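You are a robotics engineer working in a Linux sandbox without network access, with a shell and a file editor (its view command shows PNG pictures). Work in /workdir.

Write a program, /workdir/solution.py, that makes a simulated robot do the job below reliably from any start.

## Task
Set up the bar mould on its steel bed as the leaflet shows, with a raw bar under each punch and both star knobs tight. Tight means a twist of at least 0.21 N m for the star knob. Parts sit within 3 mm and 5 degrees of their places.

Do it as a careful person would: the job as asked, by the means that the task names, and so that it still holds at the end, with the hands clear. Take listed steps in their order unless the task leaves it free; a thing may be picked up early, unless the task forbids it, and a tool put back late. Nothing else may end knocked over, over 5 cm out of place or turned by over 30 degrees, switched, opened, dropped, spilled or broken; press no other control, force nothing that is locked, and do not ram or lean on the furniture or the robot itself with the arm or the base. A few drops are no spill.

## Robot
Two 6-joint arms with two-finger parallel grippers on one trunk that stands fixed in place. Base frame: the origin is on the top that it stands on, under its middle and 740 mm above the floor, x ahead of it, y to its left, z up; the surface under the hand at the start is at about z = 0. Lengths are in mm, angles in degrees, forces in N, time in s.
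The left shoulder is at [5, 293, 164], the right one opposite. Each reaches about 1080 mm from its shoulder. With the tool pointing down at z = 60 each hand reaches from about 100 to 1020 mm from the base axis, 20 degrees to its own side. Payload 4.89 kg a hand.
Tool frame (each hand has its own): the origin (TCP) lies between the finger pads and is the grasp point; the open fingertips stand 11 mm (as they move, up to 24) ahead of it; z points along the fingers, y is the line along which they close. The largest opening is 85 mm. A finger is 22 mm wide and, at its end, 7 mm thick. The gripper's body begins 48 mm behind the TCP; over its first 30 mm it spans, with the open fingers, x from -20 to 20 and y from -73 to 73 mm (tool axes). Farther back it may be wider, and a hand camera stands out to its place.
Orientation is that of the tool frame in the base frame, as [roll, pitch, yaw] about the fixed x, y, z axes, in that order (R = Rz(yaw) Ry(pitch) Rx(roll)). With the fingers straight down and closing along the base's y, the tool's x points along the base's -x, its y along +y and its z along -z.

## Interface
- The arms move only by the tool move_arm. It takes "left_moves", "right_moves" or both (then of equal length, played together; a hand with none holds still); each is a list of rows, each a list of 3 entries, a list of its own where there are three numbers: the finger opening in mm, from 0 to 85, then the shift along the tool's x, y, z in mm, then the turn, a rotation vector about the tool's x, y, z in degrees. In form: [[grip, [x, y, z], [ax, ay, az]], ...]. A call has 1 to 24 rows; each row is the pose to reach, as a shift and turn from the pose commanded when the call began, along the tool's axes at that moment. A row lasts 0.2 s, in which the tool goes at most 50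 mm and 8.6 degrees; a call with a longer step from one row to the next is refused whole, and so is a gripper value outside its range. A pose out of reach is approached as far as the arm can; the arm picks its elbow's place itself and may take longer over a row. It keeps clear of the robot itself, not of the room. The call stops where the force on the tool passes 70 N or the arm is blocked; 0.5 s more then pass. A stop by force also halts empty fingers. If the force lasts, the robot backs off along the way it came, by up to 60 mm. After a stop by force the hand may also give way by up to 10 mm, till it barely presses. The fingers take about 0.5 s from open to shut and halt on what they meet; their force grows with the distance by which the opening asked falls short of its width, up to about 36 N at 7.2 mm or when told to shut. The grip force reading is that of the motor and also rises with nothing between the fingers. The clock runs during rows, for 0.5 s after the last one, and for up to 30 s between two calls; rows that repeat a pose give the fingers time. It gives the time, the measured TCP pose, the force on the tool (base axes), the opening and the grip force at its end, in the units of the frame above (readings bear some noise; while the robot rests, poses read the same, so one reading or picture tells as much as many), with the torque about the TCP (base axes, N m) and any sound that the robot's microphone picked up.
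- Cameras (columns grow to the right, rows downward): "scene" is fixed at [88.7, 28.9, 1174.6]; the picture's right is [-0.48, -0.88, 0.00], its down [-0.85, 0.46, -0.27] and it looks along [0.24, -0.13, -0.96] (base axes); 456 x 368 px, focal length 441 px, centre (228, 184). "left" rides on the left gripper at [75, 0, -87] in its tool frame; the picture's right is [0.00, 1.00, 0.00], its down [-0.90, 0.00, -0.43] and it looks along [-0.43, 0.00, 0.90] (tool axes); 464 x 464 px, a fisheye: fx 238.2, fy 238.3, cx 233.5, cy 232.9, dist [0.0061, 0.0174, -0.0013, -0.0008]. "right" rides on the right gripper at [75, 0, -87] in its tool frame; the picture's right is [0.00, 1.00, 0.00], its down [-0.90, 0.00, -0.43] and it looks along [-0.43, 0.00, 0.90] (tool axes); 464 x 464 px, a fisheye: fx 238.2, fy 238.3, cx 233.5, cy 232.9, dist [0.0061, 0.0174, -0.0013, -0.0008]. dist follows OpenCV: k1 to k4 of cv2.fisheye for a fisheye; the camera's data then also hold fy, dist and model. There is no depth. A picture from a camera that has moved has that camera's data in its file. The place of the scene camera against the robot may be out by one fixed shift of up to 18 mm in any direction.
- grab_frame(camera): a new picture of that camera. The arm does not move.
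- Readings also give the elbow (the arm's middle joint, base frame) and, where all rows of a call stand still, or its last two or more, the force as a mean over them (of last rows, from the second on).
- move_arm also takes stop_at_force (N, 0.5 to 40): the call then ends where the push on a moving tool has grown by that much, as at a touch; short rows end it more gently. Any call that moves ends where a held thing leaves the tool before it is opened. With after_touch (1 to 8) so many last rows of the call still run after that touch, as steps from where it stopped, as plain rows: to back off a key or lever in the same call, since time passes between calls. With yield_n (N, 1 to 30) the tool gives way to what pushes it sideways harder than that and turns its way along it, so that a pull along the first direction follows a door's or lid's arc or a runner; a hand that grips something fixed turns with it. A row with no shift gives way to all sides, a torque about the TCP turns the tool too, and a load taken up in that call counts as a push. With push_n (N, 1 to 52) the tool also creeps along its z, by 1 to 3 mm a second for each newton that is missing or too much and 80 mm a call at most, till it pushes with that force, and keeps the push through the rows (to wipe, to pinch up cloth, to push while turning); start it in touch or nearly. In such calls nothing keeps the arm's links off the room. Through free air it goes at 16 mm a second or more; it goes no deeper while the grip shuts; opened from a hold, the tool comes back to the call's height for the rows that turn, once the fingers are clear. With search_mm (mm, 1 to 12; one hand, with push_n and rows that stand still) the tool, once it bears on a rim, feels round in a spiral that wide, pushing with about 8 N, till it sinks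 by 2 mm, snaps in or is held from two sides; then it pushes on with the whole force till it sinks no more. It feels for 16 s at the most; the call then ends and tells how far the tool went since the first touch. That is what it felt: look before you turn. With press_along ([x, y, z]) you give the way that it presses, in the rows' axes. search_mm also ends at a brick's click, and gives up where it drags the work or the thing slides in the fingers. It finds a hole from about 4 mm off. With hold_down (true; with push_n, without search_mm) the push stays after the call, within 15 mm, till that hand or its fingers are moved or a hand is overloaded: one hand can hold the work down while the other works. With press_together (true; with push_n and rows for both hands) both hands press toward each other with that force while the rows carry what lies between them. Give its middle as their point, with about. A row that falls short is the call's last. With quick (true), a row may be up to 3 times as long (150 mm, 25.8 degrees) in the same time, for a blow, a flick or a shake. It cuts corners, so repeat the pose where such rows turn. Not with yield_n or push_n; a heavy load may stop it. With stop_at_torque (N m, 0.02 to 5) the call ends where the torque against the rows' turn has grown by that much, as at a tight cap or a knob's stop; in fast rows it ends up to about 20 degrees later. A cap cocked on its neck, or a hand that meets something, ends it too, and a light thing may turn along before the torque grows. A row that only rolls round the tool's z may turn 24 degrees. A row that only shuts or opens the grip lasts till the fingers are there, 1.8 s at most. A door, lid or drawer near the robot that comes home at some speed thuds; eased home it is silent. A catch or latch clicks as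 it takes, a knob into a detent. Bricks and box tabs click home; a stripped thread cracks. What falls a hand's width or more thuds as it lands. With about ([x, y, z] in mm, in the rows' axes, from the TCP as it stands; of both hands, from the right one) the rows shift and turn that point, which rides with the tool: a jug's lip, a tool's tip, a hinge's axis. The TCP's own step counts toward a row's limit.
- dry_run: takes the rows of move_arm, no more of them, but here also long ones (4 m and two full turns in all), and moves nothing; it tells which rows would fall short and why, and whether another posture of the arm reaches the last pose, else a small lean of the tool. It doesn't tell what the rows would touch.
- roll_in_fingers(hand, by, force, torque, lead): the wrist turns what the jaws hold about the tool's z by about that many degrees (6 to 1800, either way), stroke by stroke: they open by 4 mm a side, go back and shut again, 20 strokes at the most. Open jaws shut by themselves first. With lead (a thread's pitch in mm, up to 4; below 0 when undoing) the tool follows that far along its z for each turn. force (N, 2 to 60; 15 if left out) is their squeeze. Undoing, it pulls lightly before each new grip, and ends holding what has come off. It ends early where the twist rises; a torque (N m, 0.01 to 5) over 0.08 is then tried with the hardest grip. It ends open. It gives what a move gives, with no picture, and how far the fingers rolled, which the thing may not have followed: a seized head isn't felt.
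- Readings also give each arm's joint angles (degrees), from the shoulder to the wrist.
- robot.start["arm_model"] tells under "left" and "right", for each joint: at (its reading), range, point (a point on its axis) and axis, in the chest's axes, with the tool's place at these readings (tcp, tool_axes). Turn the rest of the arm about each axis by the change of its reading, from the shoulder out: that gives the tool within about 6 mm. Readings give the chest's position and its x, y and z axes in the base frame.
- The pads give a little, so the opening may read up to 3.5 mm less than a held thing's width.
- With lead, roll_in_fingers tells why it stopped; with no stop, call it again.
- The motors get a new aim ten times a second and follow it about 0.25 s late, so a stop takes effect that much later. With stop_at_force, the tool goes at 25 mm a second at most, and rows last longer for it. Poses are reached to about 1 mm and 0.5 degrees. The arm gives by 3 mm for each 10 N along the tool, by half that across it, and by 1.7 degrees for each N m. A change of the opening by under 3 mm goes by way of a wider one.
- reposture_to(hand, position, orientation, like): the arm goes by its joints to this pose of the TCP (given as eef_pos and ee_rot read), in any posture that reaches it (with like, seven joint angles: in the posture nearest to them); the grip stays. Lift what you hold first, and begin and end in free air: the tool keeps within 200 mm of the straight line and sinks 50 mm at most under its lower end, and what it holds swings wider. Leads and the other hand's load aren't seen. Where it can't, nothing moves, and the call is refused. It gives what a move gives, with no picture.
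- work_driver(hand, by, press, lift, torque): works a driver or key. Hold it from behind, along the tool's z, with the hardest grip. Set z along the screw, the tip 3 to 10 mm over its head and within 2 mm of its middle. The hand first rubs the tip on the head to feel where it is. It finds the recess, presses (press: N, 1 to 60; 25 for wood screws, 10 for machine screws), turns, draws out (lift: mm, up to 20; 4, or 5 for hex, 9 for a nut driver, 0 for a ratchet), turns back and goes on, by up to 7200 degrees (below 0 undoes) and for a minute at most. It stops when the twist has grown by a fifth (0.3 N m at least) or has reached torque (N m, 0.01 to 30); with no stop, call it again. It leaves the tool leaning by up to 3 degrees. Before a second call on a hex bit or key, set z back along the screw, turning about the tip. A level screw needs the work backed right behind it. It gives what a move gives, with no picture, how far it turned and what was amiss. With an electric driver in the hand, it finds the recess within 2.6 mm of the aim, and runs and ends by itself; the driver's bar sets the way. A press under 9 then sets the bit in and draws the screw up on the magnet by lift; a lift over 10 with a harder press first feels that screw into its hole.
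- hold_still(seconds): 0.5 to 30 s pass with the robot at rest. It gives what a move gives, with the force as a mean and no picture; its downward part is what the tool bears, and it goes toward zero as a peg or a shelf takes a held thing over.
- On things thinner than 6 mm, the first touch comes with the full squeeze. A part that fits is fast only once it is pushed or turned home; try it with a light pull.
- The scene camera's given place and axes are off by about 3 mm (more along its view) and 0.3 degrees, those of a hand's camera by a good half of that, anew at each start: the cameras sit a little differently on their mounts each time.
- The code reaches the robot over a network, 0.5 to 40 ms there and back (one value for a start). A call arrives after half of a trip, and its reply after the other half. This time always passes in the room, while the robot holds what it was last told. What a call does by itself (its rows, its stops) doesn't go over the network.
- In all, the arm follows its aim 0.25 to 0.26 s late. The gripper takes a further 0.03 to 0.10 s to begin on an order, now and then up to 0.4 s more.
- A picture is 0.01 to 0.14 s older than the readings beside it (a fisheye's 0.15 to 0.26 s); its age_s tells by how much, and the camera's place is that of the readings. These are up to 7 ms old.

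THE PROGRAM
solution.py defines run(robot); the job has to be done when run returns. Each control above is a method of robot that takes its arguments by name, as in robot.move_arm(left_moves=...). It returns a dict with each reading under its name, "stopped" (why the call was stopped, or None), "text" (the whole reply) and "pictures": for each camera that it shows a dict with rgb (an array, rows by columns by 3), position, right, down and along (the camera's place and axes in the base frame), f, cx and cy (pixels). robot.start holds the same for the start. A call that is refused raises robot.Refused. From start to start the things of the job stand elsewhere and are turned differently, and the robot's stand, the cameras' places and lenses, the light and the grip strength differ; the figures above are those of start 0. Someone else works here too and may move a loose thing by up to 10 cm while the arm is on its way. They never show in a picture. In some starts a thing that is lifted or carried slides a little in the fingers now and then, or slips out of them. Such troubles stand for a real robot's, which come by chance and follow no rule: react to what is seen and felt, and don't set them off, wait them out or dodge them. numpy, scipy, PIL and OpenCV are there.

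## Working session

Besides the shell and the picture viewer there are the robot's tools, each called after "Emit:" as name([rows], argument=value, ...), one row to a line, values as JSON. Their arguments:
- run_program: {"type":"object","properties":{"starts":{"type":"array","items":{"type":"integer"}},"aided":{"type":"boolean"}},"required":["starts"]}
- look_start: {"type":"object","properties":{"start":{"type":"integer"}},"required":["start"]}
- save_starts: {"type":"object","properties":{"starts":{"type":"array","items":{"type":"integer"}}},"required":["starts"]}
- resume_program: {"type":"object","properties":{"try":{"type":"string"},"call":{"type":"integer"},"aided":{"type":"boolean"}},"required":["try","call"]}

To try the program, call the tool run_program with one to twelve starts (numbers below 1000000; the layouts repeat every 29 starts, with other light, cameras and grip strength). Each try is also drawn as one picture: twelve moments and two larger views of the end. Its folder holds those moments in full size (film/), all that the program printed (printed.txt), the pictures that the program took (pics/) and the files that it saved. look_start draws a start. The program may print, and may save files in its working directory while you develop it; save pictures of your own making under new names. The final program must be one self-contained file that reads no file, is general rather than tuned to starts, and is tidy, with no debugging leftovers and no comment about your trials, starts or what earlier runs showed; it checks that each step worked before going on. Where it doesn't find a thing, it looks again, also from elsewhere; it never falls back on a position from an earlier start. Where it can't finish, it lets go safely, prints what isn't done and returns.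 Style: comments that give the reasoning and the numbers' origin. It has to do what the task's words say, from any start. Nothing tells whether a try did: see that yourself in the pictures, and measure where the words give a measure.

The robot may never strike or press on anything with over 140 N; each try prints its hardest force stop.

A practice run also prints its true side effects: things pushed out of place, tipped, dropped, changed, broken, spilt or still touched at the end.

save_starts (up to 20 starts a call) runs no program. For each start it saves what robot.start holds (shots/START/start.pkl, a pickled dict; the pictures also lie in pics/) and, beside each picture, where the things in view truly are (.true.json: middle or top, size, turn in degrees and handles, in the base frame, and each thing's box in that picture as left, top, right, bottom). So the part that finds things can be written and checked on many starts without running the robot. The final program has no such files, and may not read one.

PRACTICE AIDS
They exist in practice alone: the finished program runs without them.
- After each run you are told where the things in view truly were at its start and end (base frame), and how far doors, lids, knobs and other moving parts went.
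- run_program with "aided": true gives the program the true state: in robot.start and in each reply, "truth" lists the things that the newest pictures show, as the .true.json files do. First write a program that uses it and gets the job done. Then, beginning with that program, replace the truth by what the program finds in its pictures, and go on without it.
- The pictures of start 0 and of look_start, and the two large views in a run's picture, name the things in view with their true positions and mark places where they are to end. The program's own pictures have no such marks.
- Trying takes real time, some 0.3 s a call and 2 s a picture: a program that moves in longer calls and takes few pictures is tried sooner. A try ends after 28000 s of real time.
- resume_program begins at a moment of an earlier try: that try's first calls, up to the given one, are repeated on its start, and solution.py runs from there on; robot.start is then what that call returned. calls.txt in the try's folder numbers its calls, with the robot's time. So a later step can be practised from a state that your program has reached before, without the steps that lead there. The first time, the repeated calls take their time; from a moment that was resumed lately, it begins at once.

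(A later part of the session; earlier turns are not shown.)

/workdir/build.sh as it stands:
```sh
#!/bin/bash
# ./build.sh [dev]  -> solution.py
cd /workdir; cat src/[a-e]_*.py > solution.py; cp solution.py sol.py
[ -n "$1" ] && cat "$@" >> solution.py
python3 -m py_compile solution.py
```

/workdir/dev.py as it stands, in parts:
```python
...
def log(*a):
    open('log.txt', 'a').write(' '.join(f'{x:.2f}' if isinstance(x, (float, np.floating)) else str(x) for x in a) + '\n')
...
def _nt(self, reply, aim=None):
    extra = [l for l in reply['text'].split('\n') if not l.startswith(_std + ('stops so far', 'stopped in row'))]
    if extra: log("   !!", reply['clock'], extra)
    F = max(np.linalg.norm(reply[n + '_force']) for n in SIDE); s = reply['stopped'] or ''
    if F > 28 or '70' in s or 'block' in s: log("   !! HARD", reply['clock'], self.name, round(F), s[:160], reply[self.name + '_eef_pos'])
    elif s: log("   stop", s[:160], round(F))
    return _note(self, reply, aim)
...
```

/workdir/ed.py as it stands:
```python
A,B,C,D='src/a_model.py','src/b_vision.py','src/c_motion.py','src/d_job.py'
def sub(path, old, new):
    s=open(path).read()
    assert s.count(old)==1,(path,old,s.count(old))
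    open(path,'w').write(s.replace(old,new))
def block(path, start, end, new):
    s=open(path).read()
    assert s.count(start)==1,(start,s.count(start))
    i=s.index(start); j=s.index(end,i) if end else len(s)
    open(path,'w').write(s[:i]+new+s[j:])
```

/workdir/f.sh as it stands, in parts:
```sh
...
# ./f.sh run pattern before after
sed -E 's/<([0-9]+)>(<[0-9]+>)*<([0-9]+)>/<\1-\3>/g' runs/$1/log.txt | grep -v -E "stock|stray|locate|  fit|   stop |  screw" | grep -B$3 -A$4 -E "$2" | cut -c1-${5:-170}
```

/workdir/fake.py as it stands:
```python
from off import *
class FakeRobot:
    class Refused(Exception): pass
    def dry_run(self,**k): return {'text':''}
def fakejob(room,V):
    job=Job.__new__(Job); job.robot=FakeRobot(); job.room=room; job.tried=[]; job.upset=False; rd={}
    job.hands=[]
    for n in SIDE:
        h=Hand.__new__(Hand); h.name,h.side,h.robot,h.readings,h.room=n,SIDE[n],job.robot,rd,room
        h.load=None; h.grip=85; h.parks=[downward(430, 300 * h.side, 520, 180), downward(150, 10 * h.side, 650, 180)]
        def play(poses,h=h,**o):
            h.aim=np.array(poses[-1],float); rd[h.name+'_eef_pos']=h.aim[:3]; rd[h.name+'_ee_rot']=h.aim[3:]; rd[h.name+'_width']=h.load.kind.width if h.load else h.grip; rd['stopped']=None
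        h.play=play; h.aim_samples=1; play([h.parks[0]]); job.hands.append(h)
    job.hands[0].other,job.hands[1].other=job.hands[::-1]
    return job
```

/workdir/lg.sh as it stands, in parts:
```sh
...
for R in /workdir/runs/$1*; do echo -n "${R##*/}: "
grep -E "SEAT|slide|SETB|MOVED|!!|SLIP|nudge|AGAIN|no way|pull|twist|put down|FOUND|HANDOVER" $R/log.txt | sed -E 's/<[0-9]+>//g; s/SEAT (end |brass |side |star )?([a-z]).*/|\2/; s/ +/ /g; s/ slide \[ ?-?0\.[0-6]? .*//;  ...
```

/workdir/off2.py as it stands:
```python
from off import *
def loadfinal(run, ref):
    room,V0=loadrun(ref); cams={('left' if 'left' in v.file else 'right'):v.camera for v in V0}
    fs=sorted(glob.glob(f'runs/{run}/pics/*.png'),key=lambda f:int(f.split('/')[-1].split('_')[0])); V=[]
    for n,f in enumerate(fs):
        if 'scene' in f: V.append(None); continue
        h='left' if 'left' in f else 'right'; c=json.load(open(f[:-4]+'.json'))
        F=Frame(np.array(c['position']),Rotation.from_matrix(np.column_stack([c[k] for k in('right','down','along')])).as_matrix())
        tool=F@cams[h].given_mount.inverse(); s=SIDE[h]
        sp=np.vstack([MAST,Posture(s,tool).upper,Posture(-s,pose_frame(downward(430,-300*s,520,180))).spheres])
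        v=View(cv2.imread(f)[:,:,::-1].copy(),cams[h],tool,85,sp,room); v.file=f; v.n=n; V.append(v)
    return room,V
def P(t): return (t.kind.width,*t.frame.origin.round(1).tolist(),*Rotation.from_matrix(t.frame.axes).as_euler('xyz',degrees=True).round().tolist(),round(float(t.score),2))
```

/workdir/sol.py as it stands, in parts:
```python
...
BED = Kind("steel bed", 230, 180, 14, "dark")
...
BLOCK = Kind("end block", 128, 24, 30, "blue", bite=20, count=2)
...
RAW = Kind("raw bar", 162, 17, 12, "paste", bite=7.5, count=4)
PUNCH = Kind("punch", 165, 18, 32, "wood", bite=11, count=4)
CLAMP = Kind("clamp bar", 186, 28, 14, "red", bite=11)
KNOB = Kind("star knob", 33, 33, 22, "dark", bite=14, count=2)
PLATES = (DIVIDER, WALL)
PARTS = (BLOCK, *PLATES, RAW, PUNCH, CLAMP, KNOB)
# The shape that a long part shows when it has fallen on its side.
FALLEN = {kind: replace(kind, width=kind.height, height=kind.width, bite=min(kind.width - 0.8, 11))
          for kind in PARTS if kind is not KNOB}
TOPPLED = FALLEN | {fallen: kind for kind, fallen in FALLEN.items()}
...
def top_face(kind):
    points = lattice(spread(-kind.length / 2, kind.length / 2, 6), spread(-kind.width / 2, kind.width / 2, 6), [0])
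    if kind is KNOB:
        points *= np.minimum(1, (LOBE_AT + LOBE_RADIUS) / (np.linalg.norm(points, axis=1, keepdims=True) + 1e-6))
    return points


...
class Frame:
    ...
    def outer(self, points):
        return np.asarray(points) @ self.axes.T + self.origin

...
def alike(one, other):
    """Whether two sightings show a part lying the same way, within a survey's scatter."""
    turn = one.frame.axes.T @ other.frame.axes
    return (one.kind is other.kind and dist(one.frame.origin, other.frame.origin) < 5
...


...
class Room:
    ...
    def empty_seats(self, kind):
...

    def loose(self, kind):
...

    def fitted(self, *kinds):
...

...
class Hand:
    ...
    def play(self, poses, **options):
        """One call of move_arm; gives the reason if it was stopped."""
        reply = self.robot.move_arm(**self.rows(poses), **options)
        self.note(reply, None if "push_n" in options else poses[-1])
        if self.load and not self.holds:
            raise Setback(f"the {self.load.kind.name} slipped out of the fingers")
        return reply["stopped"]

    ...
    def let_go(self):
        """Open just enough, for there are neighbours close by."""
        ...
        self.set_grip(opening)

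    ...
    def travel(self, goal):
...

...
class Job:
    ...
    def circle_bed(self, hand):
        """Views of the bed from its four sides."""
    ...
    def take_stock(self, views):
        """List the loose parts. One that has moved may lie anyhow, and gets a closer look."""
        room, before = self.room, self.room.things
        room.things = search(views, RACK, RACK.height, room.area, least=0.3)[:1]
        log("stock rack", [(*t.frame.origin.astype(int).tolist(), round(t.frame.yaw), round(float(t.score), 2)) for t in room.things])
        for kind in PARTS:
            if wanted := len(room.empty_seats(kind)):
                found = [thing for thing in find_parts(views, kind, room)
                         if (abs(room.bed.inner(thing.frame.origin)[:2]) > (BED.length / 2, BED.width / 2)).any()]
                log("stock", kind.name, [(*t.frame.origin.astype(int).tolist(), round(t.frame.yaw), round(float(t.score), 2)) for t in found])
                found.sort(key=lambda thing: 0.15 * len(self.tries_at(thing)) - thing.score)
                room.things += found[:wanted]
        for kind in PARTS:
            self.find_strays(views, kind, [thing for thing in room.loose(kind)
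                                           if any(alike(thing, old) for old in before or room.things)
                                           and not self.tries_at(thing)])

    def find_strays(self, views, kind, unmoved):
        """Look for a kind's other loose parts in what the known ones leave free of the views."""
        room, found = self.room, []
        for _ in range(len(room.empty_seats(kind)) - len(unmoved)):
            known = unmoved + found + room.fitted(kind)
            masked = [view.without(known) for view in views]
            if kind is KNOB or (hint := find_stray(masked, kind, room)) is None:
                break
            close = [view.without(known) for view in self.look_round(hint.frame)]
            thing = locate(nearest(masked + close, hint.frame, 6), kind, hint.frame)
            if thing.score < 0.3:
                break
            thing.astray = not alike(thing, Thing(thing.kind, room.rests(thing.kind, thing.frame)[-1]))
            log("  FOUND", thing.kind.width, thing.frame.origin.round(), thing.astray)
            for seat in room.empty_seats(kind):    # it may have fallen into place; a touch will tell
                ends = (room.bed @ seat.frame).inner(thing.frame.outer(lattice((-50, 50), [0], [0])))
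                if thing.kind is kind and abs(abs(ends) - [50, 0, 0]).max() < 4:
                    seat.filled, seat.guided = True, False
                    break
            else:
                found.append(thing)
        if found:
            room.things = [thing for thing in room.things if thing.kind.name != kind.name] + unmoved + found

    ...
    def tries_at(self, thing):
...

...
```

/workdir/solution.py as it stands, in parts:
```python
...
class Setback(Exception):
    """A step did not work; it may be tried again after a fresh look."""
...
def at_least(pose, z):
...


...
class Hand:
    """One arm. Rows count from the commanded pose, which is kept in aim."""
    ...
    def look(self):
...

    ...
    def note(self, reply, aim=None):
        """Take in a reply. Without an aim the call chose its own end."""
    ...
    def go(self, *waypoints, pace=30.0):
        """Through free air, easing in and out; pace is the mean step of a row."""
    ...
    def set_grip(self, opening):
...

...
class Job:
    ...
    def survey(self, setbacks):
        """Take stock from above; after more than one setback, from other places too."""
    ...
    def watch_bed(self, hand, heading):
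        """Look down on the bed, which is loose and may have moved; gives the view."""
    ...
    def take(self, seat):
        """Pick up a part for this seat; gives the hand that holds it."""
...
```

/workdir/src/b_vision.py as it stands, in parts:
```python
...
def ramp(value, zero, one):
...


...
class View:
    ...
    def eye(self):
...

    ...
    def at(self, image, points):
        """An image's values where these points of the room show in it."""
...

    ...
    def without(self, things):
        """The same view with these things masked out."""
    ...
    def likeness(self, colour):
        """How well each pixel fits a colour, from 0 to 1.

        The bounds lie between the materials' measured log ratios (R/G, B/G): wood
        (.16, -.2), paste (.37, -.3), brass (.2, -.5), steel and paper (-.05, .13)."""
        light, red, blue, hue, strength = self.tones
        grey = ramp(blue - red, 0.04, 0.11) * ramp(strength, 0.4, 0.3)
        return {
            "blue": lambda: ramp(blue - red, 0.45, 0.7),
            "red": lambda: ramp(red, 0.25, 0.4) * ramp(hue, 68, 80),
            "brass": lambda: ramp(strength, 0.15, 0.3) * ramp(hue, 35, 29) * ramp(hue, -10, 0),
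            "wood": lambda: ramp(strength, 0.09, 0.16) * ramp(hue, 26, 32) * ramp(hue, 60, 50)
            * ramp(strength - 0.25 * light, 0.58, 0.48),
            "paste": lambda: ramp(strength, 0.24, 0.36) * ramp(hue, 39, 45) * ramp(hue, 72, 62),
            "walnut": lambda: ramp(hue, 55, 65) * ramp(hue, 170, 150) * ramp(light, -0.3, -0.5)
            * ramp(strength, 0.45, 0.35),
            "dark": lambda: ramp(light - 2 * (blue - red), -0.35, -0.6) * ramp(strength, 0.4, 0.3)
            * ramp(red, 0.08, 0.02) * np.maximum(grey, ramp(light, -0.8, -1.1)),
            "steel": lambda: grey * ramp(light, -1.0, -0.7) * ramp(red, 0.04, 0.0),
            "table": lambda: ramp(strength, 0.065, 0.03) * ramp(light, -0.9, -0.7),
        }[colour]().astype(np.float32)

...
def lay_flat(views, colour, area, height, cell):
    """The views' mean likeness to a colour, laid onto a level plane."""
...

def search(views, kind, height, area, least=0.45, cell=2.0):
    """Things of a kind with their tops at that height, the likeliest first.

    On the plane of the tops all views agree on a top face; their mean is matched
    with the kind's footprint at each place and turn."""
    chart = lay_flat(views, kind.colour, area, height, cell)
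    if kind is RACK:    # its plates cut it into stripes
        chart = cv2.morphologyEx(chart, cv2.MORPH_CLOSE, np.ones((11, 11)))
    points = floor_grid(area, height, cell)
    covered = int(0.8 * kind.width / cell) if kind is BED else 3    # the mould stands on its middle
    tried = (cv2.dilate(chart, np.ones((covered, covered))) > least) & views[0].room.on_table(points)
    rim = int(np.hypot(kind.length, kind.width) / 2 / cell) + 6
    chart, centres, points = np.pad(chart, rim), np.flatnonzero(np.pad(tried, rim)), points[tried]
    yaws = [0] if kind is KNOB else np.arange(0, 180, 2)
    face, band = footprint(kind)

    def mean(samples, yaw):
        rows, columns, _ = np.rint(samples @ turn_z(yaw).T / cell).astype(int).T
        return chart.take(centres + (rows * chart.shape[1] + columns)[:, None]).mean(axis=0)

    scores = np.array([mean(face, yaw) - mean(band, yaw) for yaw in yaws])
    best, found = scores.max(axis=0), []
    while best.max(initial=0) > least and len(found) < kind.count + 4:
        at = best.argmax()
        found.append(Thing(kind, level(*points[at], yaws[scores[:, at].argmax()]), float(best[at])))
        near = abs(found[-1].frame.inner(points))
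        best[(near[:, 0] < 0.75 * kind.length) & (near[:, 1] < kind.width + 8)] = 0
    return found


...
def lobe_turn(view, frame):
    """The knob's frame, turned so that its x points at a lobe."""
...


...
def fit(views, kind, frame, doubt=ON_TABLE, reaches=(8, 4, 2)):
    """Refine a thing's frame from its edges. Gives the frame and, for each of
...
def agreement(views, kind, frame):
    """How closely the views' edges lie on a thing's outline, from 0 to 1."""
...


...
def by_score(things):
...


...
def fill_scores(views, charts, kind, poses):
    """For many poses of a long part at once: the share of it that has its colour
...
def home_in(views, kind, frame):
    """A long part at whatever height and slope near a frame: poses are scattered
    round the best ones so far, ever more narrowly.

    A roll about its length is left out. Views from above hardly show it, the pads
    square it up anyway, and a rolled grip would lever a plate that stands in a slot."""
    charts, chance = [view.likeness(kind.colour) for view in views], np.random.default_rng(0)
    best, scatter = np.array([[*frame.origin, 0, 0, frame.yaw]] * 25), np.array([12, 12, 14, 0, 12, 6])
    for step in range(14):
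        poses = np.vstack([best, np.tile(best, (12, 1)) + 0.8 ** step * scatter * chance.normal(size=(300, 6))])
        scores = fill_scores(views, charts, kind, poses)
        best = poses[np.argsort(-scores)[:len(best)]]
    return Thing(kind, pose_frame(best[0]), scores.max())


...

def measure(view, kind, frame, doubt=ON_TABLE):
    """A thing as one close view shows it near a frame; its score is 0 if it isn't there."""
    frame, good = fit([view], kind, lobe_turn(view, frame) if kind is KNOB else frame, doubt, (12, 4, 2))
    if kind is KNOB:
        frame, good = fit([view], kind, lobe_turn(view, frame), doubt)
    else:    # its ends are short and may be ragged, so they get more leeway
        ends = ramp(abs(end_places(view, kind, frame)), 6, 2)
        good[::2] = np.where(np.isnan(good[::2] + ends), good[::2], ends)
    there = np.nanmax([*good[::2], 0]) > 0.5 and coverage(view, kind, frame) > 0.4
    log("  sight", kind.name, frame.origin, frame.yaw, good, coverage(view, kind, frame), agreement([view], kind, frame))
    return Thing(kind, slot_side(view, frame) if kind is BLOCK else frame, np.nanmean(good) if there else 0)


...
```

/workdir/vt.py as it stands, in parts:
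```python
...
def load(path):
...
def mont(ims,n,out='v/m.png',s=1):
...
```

```bash
cd /workdir && python3 - <<'E'
from ed import *
sub(B,'''        scores = fill_scores(views, charts, kind, poses)
''','''        on_table = kind.height + kind.length / 2 * abs(np.sin(np.radians(poses[:, 4])))    # it can't lie lower
        poses[:, 2] = np.maximum(poses[:, 2], on_table - 2)
        scores = fill_scores(views, charts, kind, poses)
''')
E
./build.sh dev.py; cp /tmp/a0 /tmp/a1
OMP_NUM_THREADS=1 OPENBLAS_NUM_THREADS=1 timeout 550 python3 t19.py > /tmp/a0 2>&1; python3 - <<'E'
import re
for l in open('/tmp/a0'):
    o,n=[eval(x) for x in re.findall(r'\[[^\]]*\]',l)[:2]]
    if o[0]!=n[0] or abs(o[1]-n[1])>2 or abs(o[3]-n[3])>2: print(l,end='')
E
wc -l /tmp/a0
```

```text
81 037 65 old [17, 50, -16, -15] new [17, 45, 0, -16] 2 [0.71, 0.5] 
71 036 49 old [30, -10, 47, 0] new [30, 1, 0, 0] 13 [0.47, 0.26, 0.56, 0.48] 
70 036 49 old [30, -11, 45, 0] new [30, 0, 0, 0] 8 [0.47, 0.27, 0.56, 0.48] 
69 036 49 old [30, -10, 44, 0] new [30, 0, 0, 0] 5 [0.43, 0.31, 0.56, 0.46] 
68 036 49 old [30, -10, 46, 0] new [30, 0, 0, 0] 6 [0.48, 0.29, 0.56, 0.47] 
67 036 49 old [30, -11, 44, 0] new [30, 0, 0, 0] 13 [0.47, 0.27, 0.56, 0.47] 
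63 036 48 old [14, 19, 50, 0] new [28, 14, 0, 0] 10 [0.93, 0.76, 0.66, 0.51] ***
40 032 7 old [18, 86, 0, -3] new [18, 95, 0, -6] 14 [0.67, 0.42, 0.6, 0.41] 
39 032 7 old [18, 82, -3, -5] new [18, 90, 0, 0] 8 [0.61, 0.45, 0.57, 0.36] 
38 032 7 old [32, 89, 32, -1] new [18, 90, 0, 0] 1 [0.82, 0.55, 0.6, 0.37] ***
28 032 27 old [24, 28, 4, 2] new [30, 22, 0, 0] 1 [0.91, 0.67, 0.9, 0.68] ***
93 /tmp/a0
```

```bash
cd /workdir && grep -h -o "Setback: the .* slipped out" runs/0{2,3,4}*/printed.txt | sort | uniq -c; grep -l "knob slipped" runs/*/printed.txt; grep -h -A1 "SLIP" runs/03[3678]*/log.txt runs/040*/log.txt | grep -v "^--" | sed -E 's/<[0-9]+>//g; s/stopped in//; s/SETBACK the//; s/slipped out of the fingers//' | paste - - | cut -c1-90; cat drop.py | head -40
```

```text
      6 Setback: the brass divider slipped out
      1 Setback: the clamp bar slipped out
     10 Setback: the end block slipped out
      7 Setback: the punch slipped out
      1 Setback: the raw bar slipped out
      7 Setback: the side wall slipped out
      1 Setback: the star knob slipped out
runs/038_start80/printed.txt
   SLIP forced [394. 120. 146.]	SETBACK forced drop
   SLIP forced [423.  38. 158.]	SETBACK forced drop
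   SLIP forced [416. 251. 128.]	SETBACK forced drop
   SLIP 109 -> [478.  74. 158.] 4.90  row 21 	 end block 
   SLIP 42 -> [456. -75. 109.] 2.10  row 8 (	 side wall 
   SLIP 141 -> [ 444. -476.   90.] 4.50  row 18 	 end block 
   SLIP 45 -> [ 379. -325.  120.] 2.40  row 8 (	 punch 
   SLIP 142 -> [410. -35. 159.] 3.90  row 17 	 end block 
   SLIP 159 -> [485. -18. 148.] 1.20  row 3 (	 end block 
   SLIP 48 -> [370. 203. 125.] 2.30  row 8 (	 brass divider 
   SLIP 46 -> [ 436. -239.  121.] 2.30  row 8 (	 punch 
   SLIP 144 -> [341.  87. 152.] 2.50  row 10 	 end block 
   SLIP 49 -> [460. 208. 124.] 2.60  row 8 (	 side wall 
   SLIP 39 -> [620. 338. 114.] 2.70  row 8 (	 side wall 
   SLIP 48 -> [468. 106. 125.] 2.20 	 side wall 
   SLIP 33 -> [232. 249. 108.] 2.40  row 8 (	 end block 
   SLIP 120 -> [432. -86. 146.] 2.50  row 10 	 punch 
   SLIP 49 -> [401. 333. 120.] 2.00  row 8 (	 brass divider 
   SLIP 140 -> [379.  89. 144.] 4.70  row 10 	 raw bar 
   SLIP 48 -> [461. 178. 124.] 2.60  row 8 (	 side wall 
   SLIP 120 -> [453. -77. 145.] 2.10  row 8 (	 punch 
   SLIP 35 -> [ 201. -225.  110.] 2.50  row 8 (	 star knob 
   SLIP 46 -> [ 444. -190.  120.] 2.30  row 8 (	 punch 

PLAN={(523, 204, 633, -267): {2: 232, 3: 317, 4: 98}}
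_fill=Job.fill
def _fl(self,seat):
    st=self.robot.start; key=min(PLAN,key=lambda k:dist(k,[*st['left_eef_pos'][:2],*st['right_eef_pos'][:2]])); plan=PLAN[key]
    if dist(key,[*st['left_eef_pos'][:2],*st['right_eef_pos'][:2]])>2.5: return _fill(self,seat)
    i=self.room.seats.index(seat)
    if self.hands[0].readings['clock']>2700 or (not plan and seat.kind is not getattr(self,'lastkind',None)):
        log('SEAT QUIT',self.hands[0].readings['clock']); raise Quit()
    self.lastkind=seat.kind
    if i in plan: Hand.togo=[plan[i],lambda:plan.pop(i)]
    _fill(self,seat)
Job.fill=_fl
Hand.togo=None
class Quit(Exception): pass
_pl2=Hand.play
def _p3(self,poses,**o):
    if Hand.togo and self.load and not o:
        d=np.cumsum([dist(a[:3],b[:3]) for a,b in zip([self.aim,*poses],poses)])
        if d[-1]>=Hand.togo[0]:
            k=max(int(np.argmax(d>=Hand.togo[0])),0); poses=list(poses[:k+2]); poses+=[poses[-1]]*2
            rows=self.rows(poses); self.grip=self.load.kind.width+8
            for r in rows[self.name+'_moves'][k:]: r[0]=self.grip
            log('   SLIP forced',poses[k][:3].round()); Hand.togo[1](); Hand.togo=None
            self.note(self.robot.move_arm(**rows),poses[-1])
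            raise Setback('forced drop')
        Hand.togo[0]-=d[-1]
    return _pl2(self,poses,**o)
Hand.play=_p3
_run=run
def run(robot):
    try: _run(robot)
    except Quit: pass
```

```bash
cd /workdir && cat > kd.py <<'E'

Hand.togo=None
_pl2=Hand.play
def _p3(self,poses,**o):
    if Hand.togo and self.load and not o:
        d=np.cumsum([dist(a[:3],b[:3]) for a,b in zip([self.aim,*poses],poses)])
        if d[-1]>=Hand.togo[0]:
            k=max(int(np.argmax(d>=Hand.togo[0])),0); poses=list(poses[:k+2]); poses+=[poses[-1]]*2
            rows=self.rows(poses); self.grip=self.load.kind.width+6
            for r in rows[self.name+'_moves'][k:]: r[0]=self.grip
            log('   SLIP forced',poses[k][:3].round()); Hand.togo=None
            self.note(self.robot.move_arm(**rows),poses[-1])
            raise Setback('forced drop')
        Hand.togo[0]-=d[-1]
    return _pl2(self,poses,**o)
Hand.play=_p3
def run(robot):
    job=Job(robot); job.survey(0); seat=job.room.seats[-1]; rng=np.random.default_rng(int(abs(robot.start['left_eef_pos'][0])*10))
    for n in range(2):
        try:
            Hand.togo=[rng.uniform(40,200)]
            hand=job.take(seat); job.watch_bed(hand,hand.aim[5])
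        except Setback as e: print(e)
        for h in job.hands:
            if h.load:
                h.load=None; h.go(at_least(h.aim,150)); h.set_grip(85); v=h.look(); log('after',v.n)
                cv2.imwrite(f'k{n}.png',(v.rgb-4)[:,:,::-1].astype(np.uint8))
E
./build.sh dev.py kd.py; tail -3 solution.py
```

```text
            if h.load:
                h.load=None; h.go(at_least(h.aim,150)); h.set_grip(85); v=h.look(); log('after',v.n)
                cv2.imwrite(f'k{n}.png',(v.rgb-4)[:,:,::-1].astype(np.uint8))
```

Emit:
run_program(starts=[0,1,2,3,4,5])

```text
start 0: the program ran to its end; ended at 146 s after 90 calls; force stops 0; side effects: none; picture: runs/041_start0/film.png
truly, at the start (base frame, mm): steel mould bed middle [419.0, -41.0, 41.0], turned -88.0 degrees; slotted end block middle [113.0, 47.0, 15.0], turned 30.0 degrees; slotted end block middle [225.0, 243.0, 15.0], turned -15.0 degrees; brass divider middle [384.0, 241.0, 23.0], turned -94.0 degrees; brass divider middle [422.0, 238.0, 23.0], turned -94.0 degrees; brass divider middle [460.0, 236.0, 23.0], turned -94.0 degrees; thick side wall middle [498.0, 233.0, 23.0], turned -94.0 degrees; thick side wall middle [536.0, 231.0, 23.0], turned -94.0 degrees; raw paste bar middle [142.0, -272.0, 6.0], turned -31.0 degrees; wooden punch middle [402.0, -298.0, 16.0], turned -89.0 degrees; raw paste bar middle [253.0, -312.0, 6.0], turned 88.0 degrees; wooden punch middle [436.0, -284.0, 16.0], turned -90.0 degrees; raw paste bar middle [310.0, -279.0, 6.0], turned 87.0 degrees; wooden punch middle [505.0, -259.0, 16.0], turned -97.0 degrees; raw paste bar middle [357.0, -258.0, 6.0], turned 91.0 degrees; wooden punch middle [674.0, -352.0, 16.0], turned 42.0 degrees
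truly, at the end (base frame, mm): steel mould bed middle [419.0, -41.0, 41.0], turned -88.0 degrees; slotted end block middle [113.0, 47.0, 15.0], turned 30.0 degrees; slotted end block middle [225.0, 243.0, 15.0], turned -15.0 degrees; brass divider middle [384.0, 241.0, 23.0], turned -94.0 degrees; brass divider middle [422.0, 238.0, 23.0], turned -94.0 degrees; brass divider middle [460.0, 236.0, 23.0], turned -94.0 degrees; thick side wall middle [498.0, 233.0, 23.0], turned -94.0 degrees; thick side wall middle [536.0, 231.0, 23.0], turned -94.0 degrees; raw paste bar middle [142.0, -272.0, 6.0], turned -31.0 degrees; wooden punch middle [402.0, -298.0, 16.0], turned -89.0 degrees; raw paste bar middle [253.0, -312.0, 6.0], turned 88.0 degrees; wooden punch middle [436.0, -284.0, 16.0], turned -90.0 degrees; raw paste bar middle [310.0, -279.0, 6.0], turned 87.0 degrees; wooden punch middle [505.0, -259.0, 16.0], turned -97.0 degrees; raw paste bar middle [357.0, -258.0, 6.0], turned 91.0 degrees; wooden punch middle [674.0, -352.0, 16.0], turned 42.0 degrees
forced drop
the star knob slipped out of the fingers

start 1: the program ran to its end; ended at 139 s after 89 calls; force stops 0; side effects: none; picture: runs/041_start1/film.png
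truly, at the start (base frame, mm): steel mould bed middle [448.0, -49.0, 41.0], turned -87.0 degrees; slotted end block middle [299.0, -77.0, 15.0], turned -15.0 degrees; slotted end block middle [227.0, 257.0, 15.0], turned -100.0 degrees; brass divider middle [355.0, 217.0, 23.0], turned -86.0 degrees; brass divider middle [393.0, 220.0, 23.0], turned -86.0 degrees; brass divider middle [431.0, 223.0, 23.0], turned -86.0 degrees; thick side wall middle [469.0, 225.0, 23.0], turned -86.0 degrees; thick side wall middle [506.0, 228.0, 23.0], turned -86.0 degrees; raw paste bar middle [201.0, -297.0, 6.0], turned 93.0 degrees; wooden punch middle [389.0, -272.0, 16.0], turned 108.0 degrees; raw paste bar middle [252.0, -314.0, 6.0], turned -98.0 degrees; wooden punch middle [482.0, -302.0, 16.0], turned -80.0 degrees; raw paste bar middle [321.0, -316.0, 6.0], turned -90.0 degrees; wooden punch middle [643.0, -377.0, 16.0], turned -85.0 degrees; wooden punch middle [538.0, -301.0, 16.0], turned -86.0 degrees; star knob middle [203.0, 151.0, 11.0], turned -83.0 degrees
truly, at the end (base frame, mm): steel mould bed middle [448.0, -49.0, 41.0], turned -87.0 degrees; slotted end block middle [299.0, -77.0, 15.0], turned -15.0 degrees; slotted end block middle [227.0, 257.0, 15.0], turned -100.0 degrees; brass divider middle [355.0, 217.0, 23.0], turned -86.0 degrees; brass divider middle [393.0, 220.0, 23.0], turned -86.0 degrees; brass divider middle [431.0, 223.0, 23.0], turned -86.0 degrees; thick side wall middle [469.0, 225.0, 23.0], turned -86.0 degrees; thick side wall middle [506.0, 228.0, 23.0], turned -86.0 degrees; raw paste bar middle [201.0, -297.0, 6.0], turned 93.0 degrees; wooden punch middle [389.0, -272.0, 16.0], turned 108.0 degrees; raw paste bar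 middle [252.0, -314.0, 6.0], turned -98.0 degrees; wooden punch middle [482.0, -302.0, 16.0], turned -80.0 degrees; raw paste bar middle [321.0, -316.0, 6.0], turned -90.0 degrees; wooden punch middle [643.0, -377.0, 16.0], turned -85.0 degrees; raw paste bar middle [64.0, -189.0, 6.0], turned -98.0 degrees; wooden punch middle [538.0, -301.0, 16.0], turned -86.0 degrees
forced drop
forced drop

start 2: the program ran to its end; ended at 143 s after 89 calls; force stops 0; side effects: none; picture: runs/041_start2/film.png
truly, at the start (base frame, mm): steel mould bed middle [391.0, 28.0, 41.0], turned -90.0 degrees; slotted end block middle [42.0, 277.0, 15.0], turned 1.0 degrees; slotted end block middle [172.0, 244.0, 15.0], turned -171.0 degrees; brass divider middle [287.0, 318.0, 23.0], turned -100.0 degrees; brass divider middle [325.0, 311.0, 23.0], turned -100.0 degrees; brass divider middle [362.0, 304.0, 23.0], turned -100.0 degrees; thick side wall middle [400.0, 298.0, 23.0], turned -100.0 degrees; thick side wall middle [522.0, 350.0, 15.0], turned 89.0 degrees; wooden punch middle [351.0, -250.0, 16.0], turned -95.0 degrees; wooden punch middle [401.0, -268.0, 16.0], turned -88.0 degrees; raw paste bar middle [252.0, -287.0, 6.0], turned -87.0 degrees; wooden punch middle [452.0, -266.0, 16.0], turned -92.0 degrees; raw paste bar middle [307.0, -218.0, 6.0], turned -90.0 degrees; wooden punch middle [600.0, -328.0, 16.0], turned -11.0 degrees; red clamp bar middle [149.0, 40.0, 7.0], turned -92.0 degrees; star knob middle [48.0, -270.0, 11.0], turned 81.0 degrees
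truly, at the end (base frame, mm): steel mould bed middle [391.0, 28.0, 41.0], turned -90.0 degrees; slotted end block middle [42.0, 277.0, 15.0], turned 1.0 degrees; slotted end block middle [172.0, 244.0, 15.0], turned -171.0 degrees; brass divider middle [287.0, 318.0, 23.0], turned -100.0 degrees; brass divider middle [325.0, 311.0, 23.0], turned -100.0 degrees; brass divider middle [362.0, 304.0, 23.0], turned -100.0 degrees; thick side wall middle [522.0, 350.0, 15.0], turned 89.0 degrees; raw paste bar middle [140.0, -100.0, 6.0], turned -82.0 degrees; wooden punch middle [351.0, -250.0, 16.0], turned -95.0 degrees; raw paste bar middle [199.0, -232.0, 6.0], turned -96.0 degrees; wooden punch middle [401.0, -268.0, 16.0], turned -88.0 degrees; raw paste bar middle [252.0, -287.0, 6.0], turned -87.0 degrees; wooden punch middle [452.0, -266.0, 16.0], turned -92.0 degrees; raw paste bar middle [307.0, -218.0, 6.0], turned -90.0 degrees; wooden punch middle [600.0, -328.0, 16.0], turned -11.0 degrees; red clamp bar middle [149.0, 40.0, 7.0], turned -92.0 degrees
forced drop
forced drop

start 3: the program ran to its end; ended at 138 s after 91 calls; force stops 0; side effects: none; picture: runs/041_start3/film.png
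truly, at the start (base frame, mm): steel mould bed middle [384.0, -61.0, 41.0], turned -91.0 degrees; slotted end block middle [116.0, 124.0, 15.0], turned 163.0 degrees; slotted end block middle [302.0, 139.0, 15.0], turned 175.0 degrees; brass divider middle [365.0, 264.0, 23.0], turned -96.0 degrees; brass divider middle [402.0, 260.0, 23.0], turned -96.0 degrees; brass divider middle [440.0, 256.0, 23.0], turned -96.0 degrees; thick side wall middle [478.0, 252.0, 23.0], turned -96.0 degrees; thick side wall middle [516.0, 248.0, 23.0], turned -96.0 degrees; raw paste bar middle [208.0, -314.0, 6.0], turned -85.0 degrees; wooden punch middle [302.0, -426.0, 16.0], turned -91.0 degrees; raw paste bar middle [78.0, -279.0, 6.0], turned -76.0 degrees; wooden punch middle [422.0, -343.0, 16.0], turned -113.0 degrees; raw paste bar middle [162.0, -327.0, 6.0], turned 95.0 degrees; wooden punch middle [504.0, -312.0, 16.0], turned -89.0 degrees; raw paste bar middle [259.0, -262.0, 6.0], turned -89.0 degrees; wooden punch middle [588.0, -320.0, 16.0], turned -61.0 degrees
truly, at the end (base frame, mm): steel mould bed middle [384.0, -61.0, 41.0], turned -91.0 degrees; slotted end block middle [116.0, 124.0, 15.0], turned 163.0 degrees; slotted end block middle [302.0, 139.0, 15.0], turned 175.0 degrees; brass divider middle [365.0, 264.0, 23.0], turned -96.0 degrees; brass divider middle [402.0, 260.0, 23.0], turned -96.0 degrees; brass divider middle [440.0, 256.0, 23.0], turned -96.0 degrees; thick side wall middle [478.0, 252.0, 23.0], turned -96.0 degrees; thick side wall middle [516.0, 248.0, 23.0], turned -96.0 degrees; raw paste bar middle [208.0, -314.0, 6.0], turned -85.0 degrees; wooden punch middle [302.0, -426.0, 16.0], turned -91.0 degrees; raw paste bar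 middle [78.0, -279.0, 6.0], turned -76.0 degrees; wooden punch middle [422.0, -343.0, 16.0], turned -113.0 degrees; raw paste bar middle [162.0, -327.0, 6.0], turned 95.0 degrees; wooden punch middle [504.0, -312.0, 16.0], turned -89.0 degrees; raw paste bar middle [259.0, -262.0, 6.0], turned -89.0 degrees; wooden punch middle [588.0, -320.0, 16.0], turned -61.0 degrees
forced drop
forced drop

start 4: the program ran to its end; ended at 147 s after 90 calls; force stops 0; side effects: none; picture: runs/041_start4/film.png
truly, at the start (base frame, mm): steel mould bed middle [423.0, 65.0, 41.0], turned 81.0 degrees; slotted end block middle [126.0, 247.0, 15.0], turned -18.0 degrees; slotted end block middle [109.0, -38.0, 15.0], turned 176.0 degrees; brass divider middle [330.0, 362.0, 23.0], turned -101.0 degrees; brass divider middle [368.0, 355.0, 23.0], turned -101.0 degrees; brass divider middle [405.0, 348.0, 23.0], turned -101.0 degrees; thick side wall middle [567.0, 366.0, 15.0], turned -100.0 degrees; thick side wall middle [480.0, 334.0, 23.0], turned -101.0 degrees; raw paste bar middle [91.0, -222.0, 6.0], turned 75.0 degrees; wooden punch middle [397.0, -237.0, 16.0], turned -97.0 degrees; raw paste bar middle [236.0, -183.0, 6.0], turned 76.0 degrees; wooden punch middle [456.0, -210.0, 16.0], turned -91.0 degrees; raw paste bar middle [296.0, -187.0, 6.0], turned -87.0 degrees; wooden punch middle [495.0, -216.0, 16.0], turned -92.0 degrees; raw paste bar middle [344.0, -165.0, 6.0], turned -91.0 degrees; wooden punch middle [534.0, -193.0, 16.0], turned -89.0 degrees
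truly, at the end (base frame, mm): steel mould bed middle [423.0, 65.0, 41.0], turned 81.0 degrees; slotted end block middle [126.0, 247.0, 15.0], turned -18.0 degrees; slotted end block middle [109.0, -38.0, 15.0], turned 176.0 degrees; brass divider middle [330.0, 362.0, 23.0], turned -101.0 degrees; brass divider middle [368.0, 355.0, 23.0], turned -101.0 degrees; brass divider middle [405.0, 348.0, 23.0], turned -101.0 degrees; thick side wall middle [567.0, 366.0, 15.0], turned -100.0 degrees; thick side wall middle [480.0, 334.0, 23.0], turned -101.0 degrees; raw paste bar middle [91.0, -222.0, 6.0], turned 75.0 degrees; wooden punch middle [397.0, -237.0, 16.0], turned -97.0 degrees; raw paste bar middle [236.0, -183.0, 6.0], turned 76.0 degrees; wooden punch middle [456.0, -210.0, 16.0], turned -91.0 degrees; raw paste bar middle [296.0, -187.0, 6.0], turned -87.0 degrees; wooden punch middle [495.0, -216.0, 16.0], turned -92.0 degrees; raw paste bar middle [344.0, -165.0, 6.0], turned -91.0 degrees; wooden punch middle [534.0, -193.0, 16.0], turned -89.0 degrees
forced drop
forced drop

start 5: the program ran to its end; ended at 119 s after 70 calls; force stops 0; side effects: none; picture: runs/041_start5/film.png
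truly, at the start (base frame, mm): steel mould bed middle [431.0, 9.0, 41.0], turned -85.0 degrees; slotted end block middle [178.0, 254.0, 15.0], turned 165.0 degrees; slotted end block middle [266.0, 366.0, 15.0], turned 172.0 degrees; brass divider middle [353.0, 281.0, 23.0], turned -95.0 degrees; brass divider middle [391.0, 278.0, 23.0], turned -95.0 degrees; brass divider middle [429.0, 275.0, 23.0], turned -95.0 degrees; thick side wall middle [606.0, 333.0, 15.0], turned -83.0 degrees; thick side wall middle [504.0, 269.0, 23.0], turned -95.0 degrees; raw paste bar middle [205.0, -276.0, 6.0], turned -97.0 degrees; wooden punch middle [347.0, -220.0, 16.0], turned 86.0 degrees; raw paste bar middle [259.0, -262.0, 6.0], turned -93.0 degrees; wooden punch middle [416.0, -271.0, 16.0], turned -107.0 degrees; raw paste bar middle [299.0, -255.0, 6.0], turned -90.0 degrees; wooden punch middle [477.0, -251.0, 16.0], turned -91.0 degrees; raw paste bar middle [91.0, -92.0, 6.0], turned 100.0 degrees; wooden punch middle [627.0, -328.0, 16.0], turned 161.0 degrees
truly, at the end (base frame, mm): steel mould bed middle [431.0, 9.0, 41.0], turned -85.0 degrees; slotted end block middle [178.0, 254.0, 15.0], turned 165.0 degrees; slotted end block middle [266.0, 366.0, 15.0], turned 172.0 degrees; brass divider middle [353.0, 281.0, 23.0], turned -95.0 degrees; brass divider middle [391.0, 278.0, 23.0], turned -95.0 degrees; brass divider middle [429.0, 275.0, 23.0], turned -95.0 degrees; thick side wall middle [606.0, 333.0, 15.0], turned -83.0 degrees; thick side wall middle [504.0, 269.0, 23.0], turned -95.0 degrees; raw paste bar middle [205.0, -276.0, 6.0], turned -97.0 degrees; wooden punch middle [347.0, -220.0, 16.0], turned 86.0 degrees; raw paste bar middle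 [259.0, -262.0, 6.0], turned -93.0 degrees; wooden punch middle [416.0, -271.0, 16.0], turned -107.0 degrees; raw paste bar middle [299.0, -255.0, 6.0], turned -90.0 degrees; wooden punch middle [477.0, -251.0, 16.0], turned -91.0 degrees; raw paste bar middle [91.0, -92.0, 6.0], turned 100.0 degrees; wooden punch middle [627.0, -328.0, 16.0], turned 161.0 degrees
the fingers missed the star knob
the star knob is not where it was seen
```

```bash
cd /workdir && cp final_039.py solution.py; grep -h -o "SLIP.*" runs/041*/log.txt; python3 - <<'E'
import glob,cv2,vt
ims=[]
for f in sorted(glob.glob('runs/041*/k?.png')):
    im=cv2.imread(f); cv2.putText(im,f[14:-4],(150,30),0,0.8,(0,255,255),2); ims.append(im)
vt.mont(ims,4,s=.85)
E
```

```text
SLIP forced [226. -66. 120.]
SLIP 35 -> [309. 131. 107.] 2.00 stopped in row 8 (
SLIP forced [302. -29. 135.]
SLIP forced [248. 112. 121.]
SLIP forced [332.  79. 146.]
SLIP forced [ 108. -216.  118.]
SLIP forced [131.  -7. 106.]
SLIP forced [244. 110. 123.]
SLIP forced [193. -55.  81.]
SLIP forced [322. 167. 130.]
```

View /workdir/v/m.png

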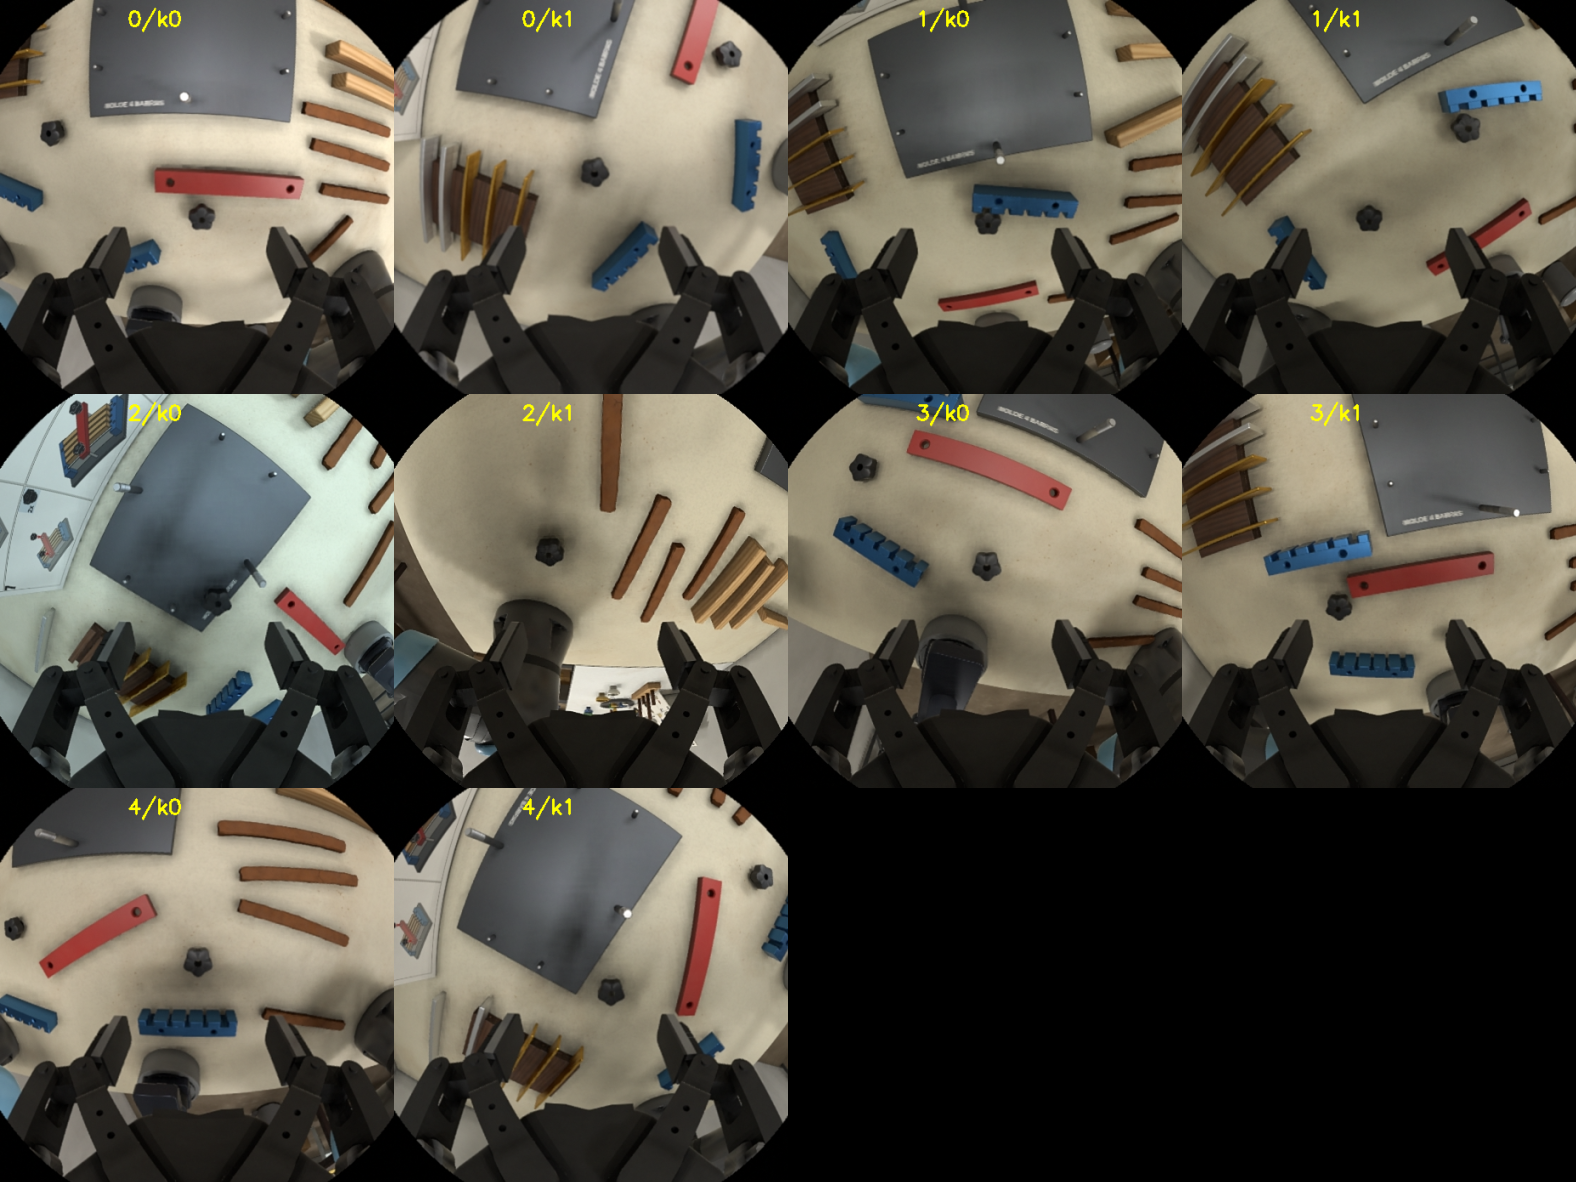

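```bash
cd /workdir && cat res.py | cut -c1-250; cat mkres.py; cat build.sh
```

```text
def run(robot):
    job=Job(robot); room=job.room; job.calibrated=True
    room.bed=Frame(np.array([392.0258802047238, 27.029254241781594, 13.998165537984706]),np.array([[0.002924540539106124, -0.9999957235221734, 0.0], [0.9999957235221734, 0.002924540539106124, 0.0], [0.0, 0.0, 1.0]])); room.sheet=Frame(np.array([510.0
    K={k.name:k for k in (*PARTS,RACK)}
    room.things=[Thing(K[t[0]],level(*t[1:])) for t in [('rack', 364.0, 304.0, 20.0, 170.0), ('brass divider', 287.3960800038682, 317.4318599066945, 37.99956574517932, 79.7645503232571), ('brass divider', 324.61525480063415, 311.05524148301225, 38.00
    job.hands[0].camera.mount=Frame(np.array([75.47486664701445, 1.6995471289866564, -90.47483906528075]),np.array([[-0.0026982372589650036, -0.9008671337708839, -0.4340865429924391], [0.9999947572744128, -0.0016536358780939063, -0.002784045989348677
    room.seats[0].filled=room.seats[0].checked=True
    h=job.hands[1]; h.grip=0.0; h.load=Thing(BLOCK,Frame(np.array([-5.364711415496458, -7.105427357601002e-15, 6.821146376989162]),np.array([[-0.9659258262890678, 1.2052910500792423e-16, -0.25881904510252063], [1.1750108637408059e-16, 0.9999999999999
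    try: job.insert(h,room.seats[1])
    except Setback as t: log('SETBACK',t)
    job.tighten=lambda:setattr(job,'tight',True)
    job.survey(1); job.fill(room.seats[1]); room.seats[1].guided=False; job.check(room.seats[1])
    job.fill(room.seats[2]); room.seats[2].guided=False; job.check(room.seats[2])
from fake import *
sol.log=lambda *a:None
room,V=loadrun('033_start31'); room.bed=level(391,27,14,room.bed.yaw+1)
ms=[];f=open('runs/033_start31/views.pkl','rb')
for i in range(36): ms.append(pickle.load(f))
room.bed=level(*ms[35]['bed'])
job=fakejob(room,V); job.find_strays=lambda *a:None; job.take_stock(V[:8])
things=[(t.kind.name,*t.frame.origin.tolist(),float(t.frame.yaw)) for t in room.things if t.kind.name!='end block']
f=open('runs/033_start31/ends.pkl','rb')
while (e:=pickle.load(f))['n']!=33: pass
fr=V[33].tool.inverse()@Frame(*e['frame'])
F=lambda f:f'Frame(np.array({f.origin.tolist()}),np.array({f.axes.tolist()}))'
open('res.py','w').write(f'''
def run(robot):
    job=Job(robot); room=job.room; job.calibrated=True
    room.bed={F(room.bed)}; room.sheet={F(room.sheet)}; room.corner=np.array({room.corner.tolist()})
    K={{k.name:k for k in (*PARTS,RACK)}}
    room.things=[Thing(K[t[0]],level(*t[1:])) for t in {things}]
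    job.hands[0].camera.mount={F(V[0].camera.mount)}; job.hands[1].camera.mount={F(V[4].camera.mount)}
    room.seats[0].filled=room.seats[0].checked=True
    h=job.hands[1]; h.grip=0.0; h.load=Thing(BLOCK,{F(fr)},ends=np.array([-1.6,np.nan]))
    try: job.insert(h,room.seats[1])
    except Setback as t: log('SETBACK',t)
    job.tighten=lambda:setattr(job,'tight',True)
    job.survey(1); job.fill(room.seats[1]); room.seats[1].guided=False; job.check(room.seats[1])
    job.fill(room.seats[2]); room.seats[2].guided=False; job.check(room.seats[2])
''')
#!/bin/bash
# ./build.sh [dev]  -> solution.py
cd /workdir; cat src/[a-e]_*.py > solution.py; cp solution.py sol.py
[ -n "$1" ] && cat "$@" >> solution.py
python3 -m py_compile solution.py
```

```bash
cd /workdir && python3 - <<'E'
from ed import *
sub(B,'''            "steel": lambda: grey''','''            "black": lambda: ramp(light, -0.4, -2.4),    # tells a knob from the bed
            "steel": lambda: grey''')
sub(B,'def search(views, kind, height, area, least=0.45, cell=2.0):','def search(views, kind, height, area, least=0.45, cell=2.0, colour=None):')
sub(B,'chart = lay_flat(views, kind.colour, area, height, cell)','chart = lay_flat(views, colour or kind.colour, area, height, cell)')
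sub(B,'''def measure(view, kind''','''def find_knobs_on_mould(views, room):
    """Knobs that stand on the bed or on a fitted part, the likeliest first. Shadows
    are as black there, so it is the lobed outline that counts."""
    x, y, _ = room.bed.origin
    floors = {BED.height, *(round(thing.frame.origin[2]) for thing in room.fitted(BLOCK, PUNCH, CLAMP))}
    knobs = [knob for floor in floors for knob in
             search(views, KNOB, floor + KNOB.height, (x - 150, x + 150, y - 150, y + 150), least=0.1, colour="black")]
    for knob in knobs:
        for _ in range(2):    # the lobes show better once it is centred
            best_view = max(views, key=lambda view: view.at(view.clear, knob.frame.outer(top_face(KNOB))).mean()
                            - dist(view.eye.origin, knob.frame.origin) / 300)
            knob.frame, _ = fit(views, KNOB, lobe_turn(best_view, knob.frame))
        knob.score = agreement(views, KNOB, knob.frame)
    log("  knobs", [(*k.frame.origin.round().tolist(), round(float(k.score), 2)) for k in by_score(knobs)[:5]])
    return by_score(knobs)


def measure(view, kind''')
sub(D,'''        for kind in PARTS:
            self.find_strays(views, kind, [thing for thing in room.loose(kind)
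                                           if any(alike(thing, old) for old in before or room.things)
                                           and not self.tries_at(thing)])
''','''        for kind in LONG_PARTS:
            self.find_strays(views, kind, [thing for thing in room.loose(kind)
                                           if any(alike(thing, old) for old in before or room.things)
                                           and not self.tries_at(thing)])
        if room.fitted(CLAMP):
            self.find_stray_knob()

    def find_stray_knob(self):
        """If a knob doesn't plainly show on the table, see whether it has fallen onto the mould."""
        room = self.room
        doubtful = [knob for knob in room.loose(KNOB) if knob.score < 0.55]
        if len(room.loose(KNOB)) - len(doubtful) < len(room.empty_seats(KNOB)):
            views = [view.without(room.fitted(KNOB)) for view in self.circle_bed(self.hands[0])]
            for knob in find_knobs_on_mould(views, room)[:1]:
                if knob.score > 0.3:
                    room.things = [thing for thing in room.things if thing not in doubtful] + [replace(knob, astray=True)]
''')
sub(D,'if kind is KNOB or (hint :=','if (hint :=')
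sub(A,'''PARTS = (BLOCK, *PLATES, RAW, PUNCH, CLAMP, KNOB)
''','''LONG_PARTS = (BLOCK, *PLATES, RAW, PUNCH, CLAMP)
PARTS = (*LONG_PARTS, KNOB)
''')
sub(A,'for kind in PARTS if kind is not KNOB}','for kind in LONG_PARTS}')
E
cat > kd.py <<'E'

_ins=Job.insert
class Quit(Exception): pass
def _i(self,hand,seat):
    self.drops=getattr(self,'drops',{16:2,17:1}); i=self.room.seats.index(seat)
    if self.drops.get(i):
        self.drops[i]-=1; rng=np.random.default_rng(int(hand.readings['clock']*10))
        self.watch_bed(hand,hand.aim[5]); p=rng.uniform([-105,-80,0],[105,80,0]); g=hand.aim.copy(); g[:2]=self.room.bed.outer(p)[:2]
        hand.travel(g); hand.let_go(); log('  DROP',p,g[:3]); hand.look(); raise Setback('forced drop')
    return _ins(self,hand,seat)
Job.insert=_i
PATIENCE=6
E
./build.sh dev.py kd.py
```

```text
(no output)
```

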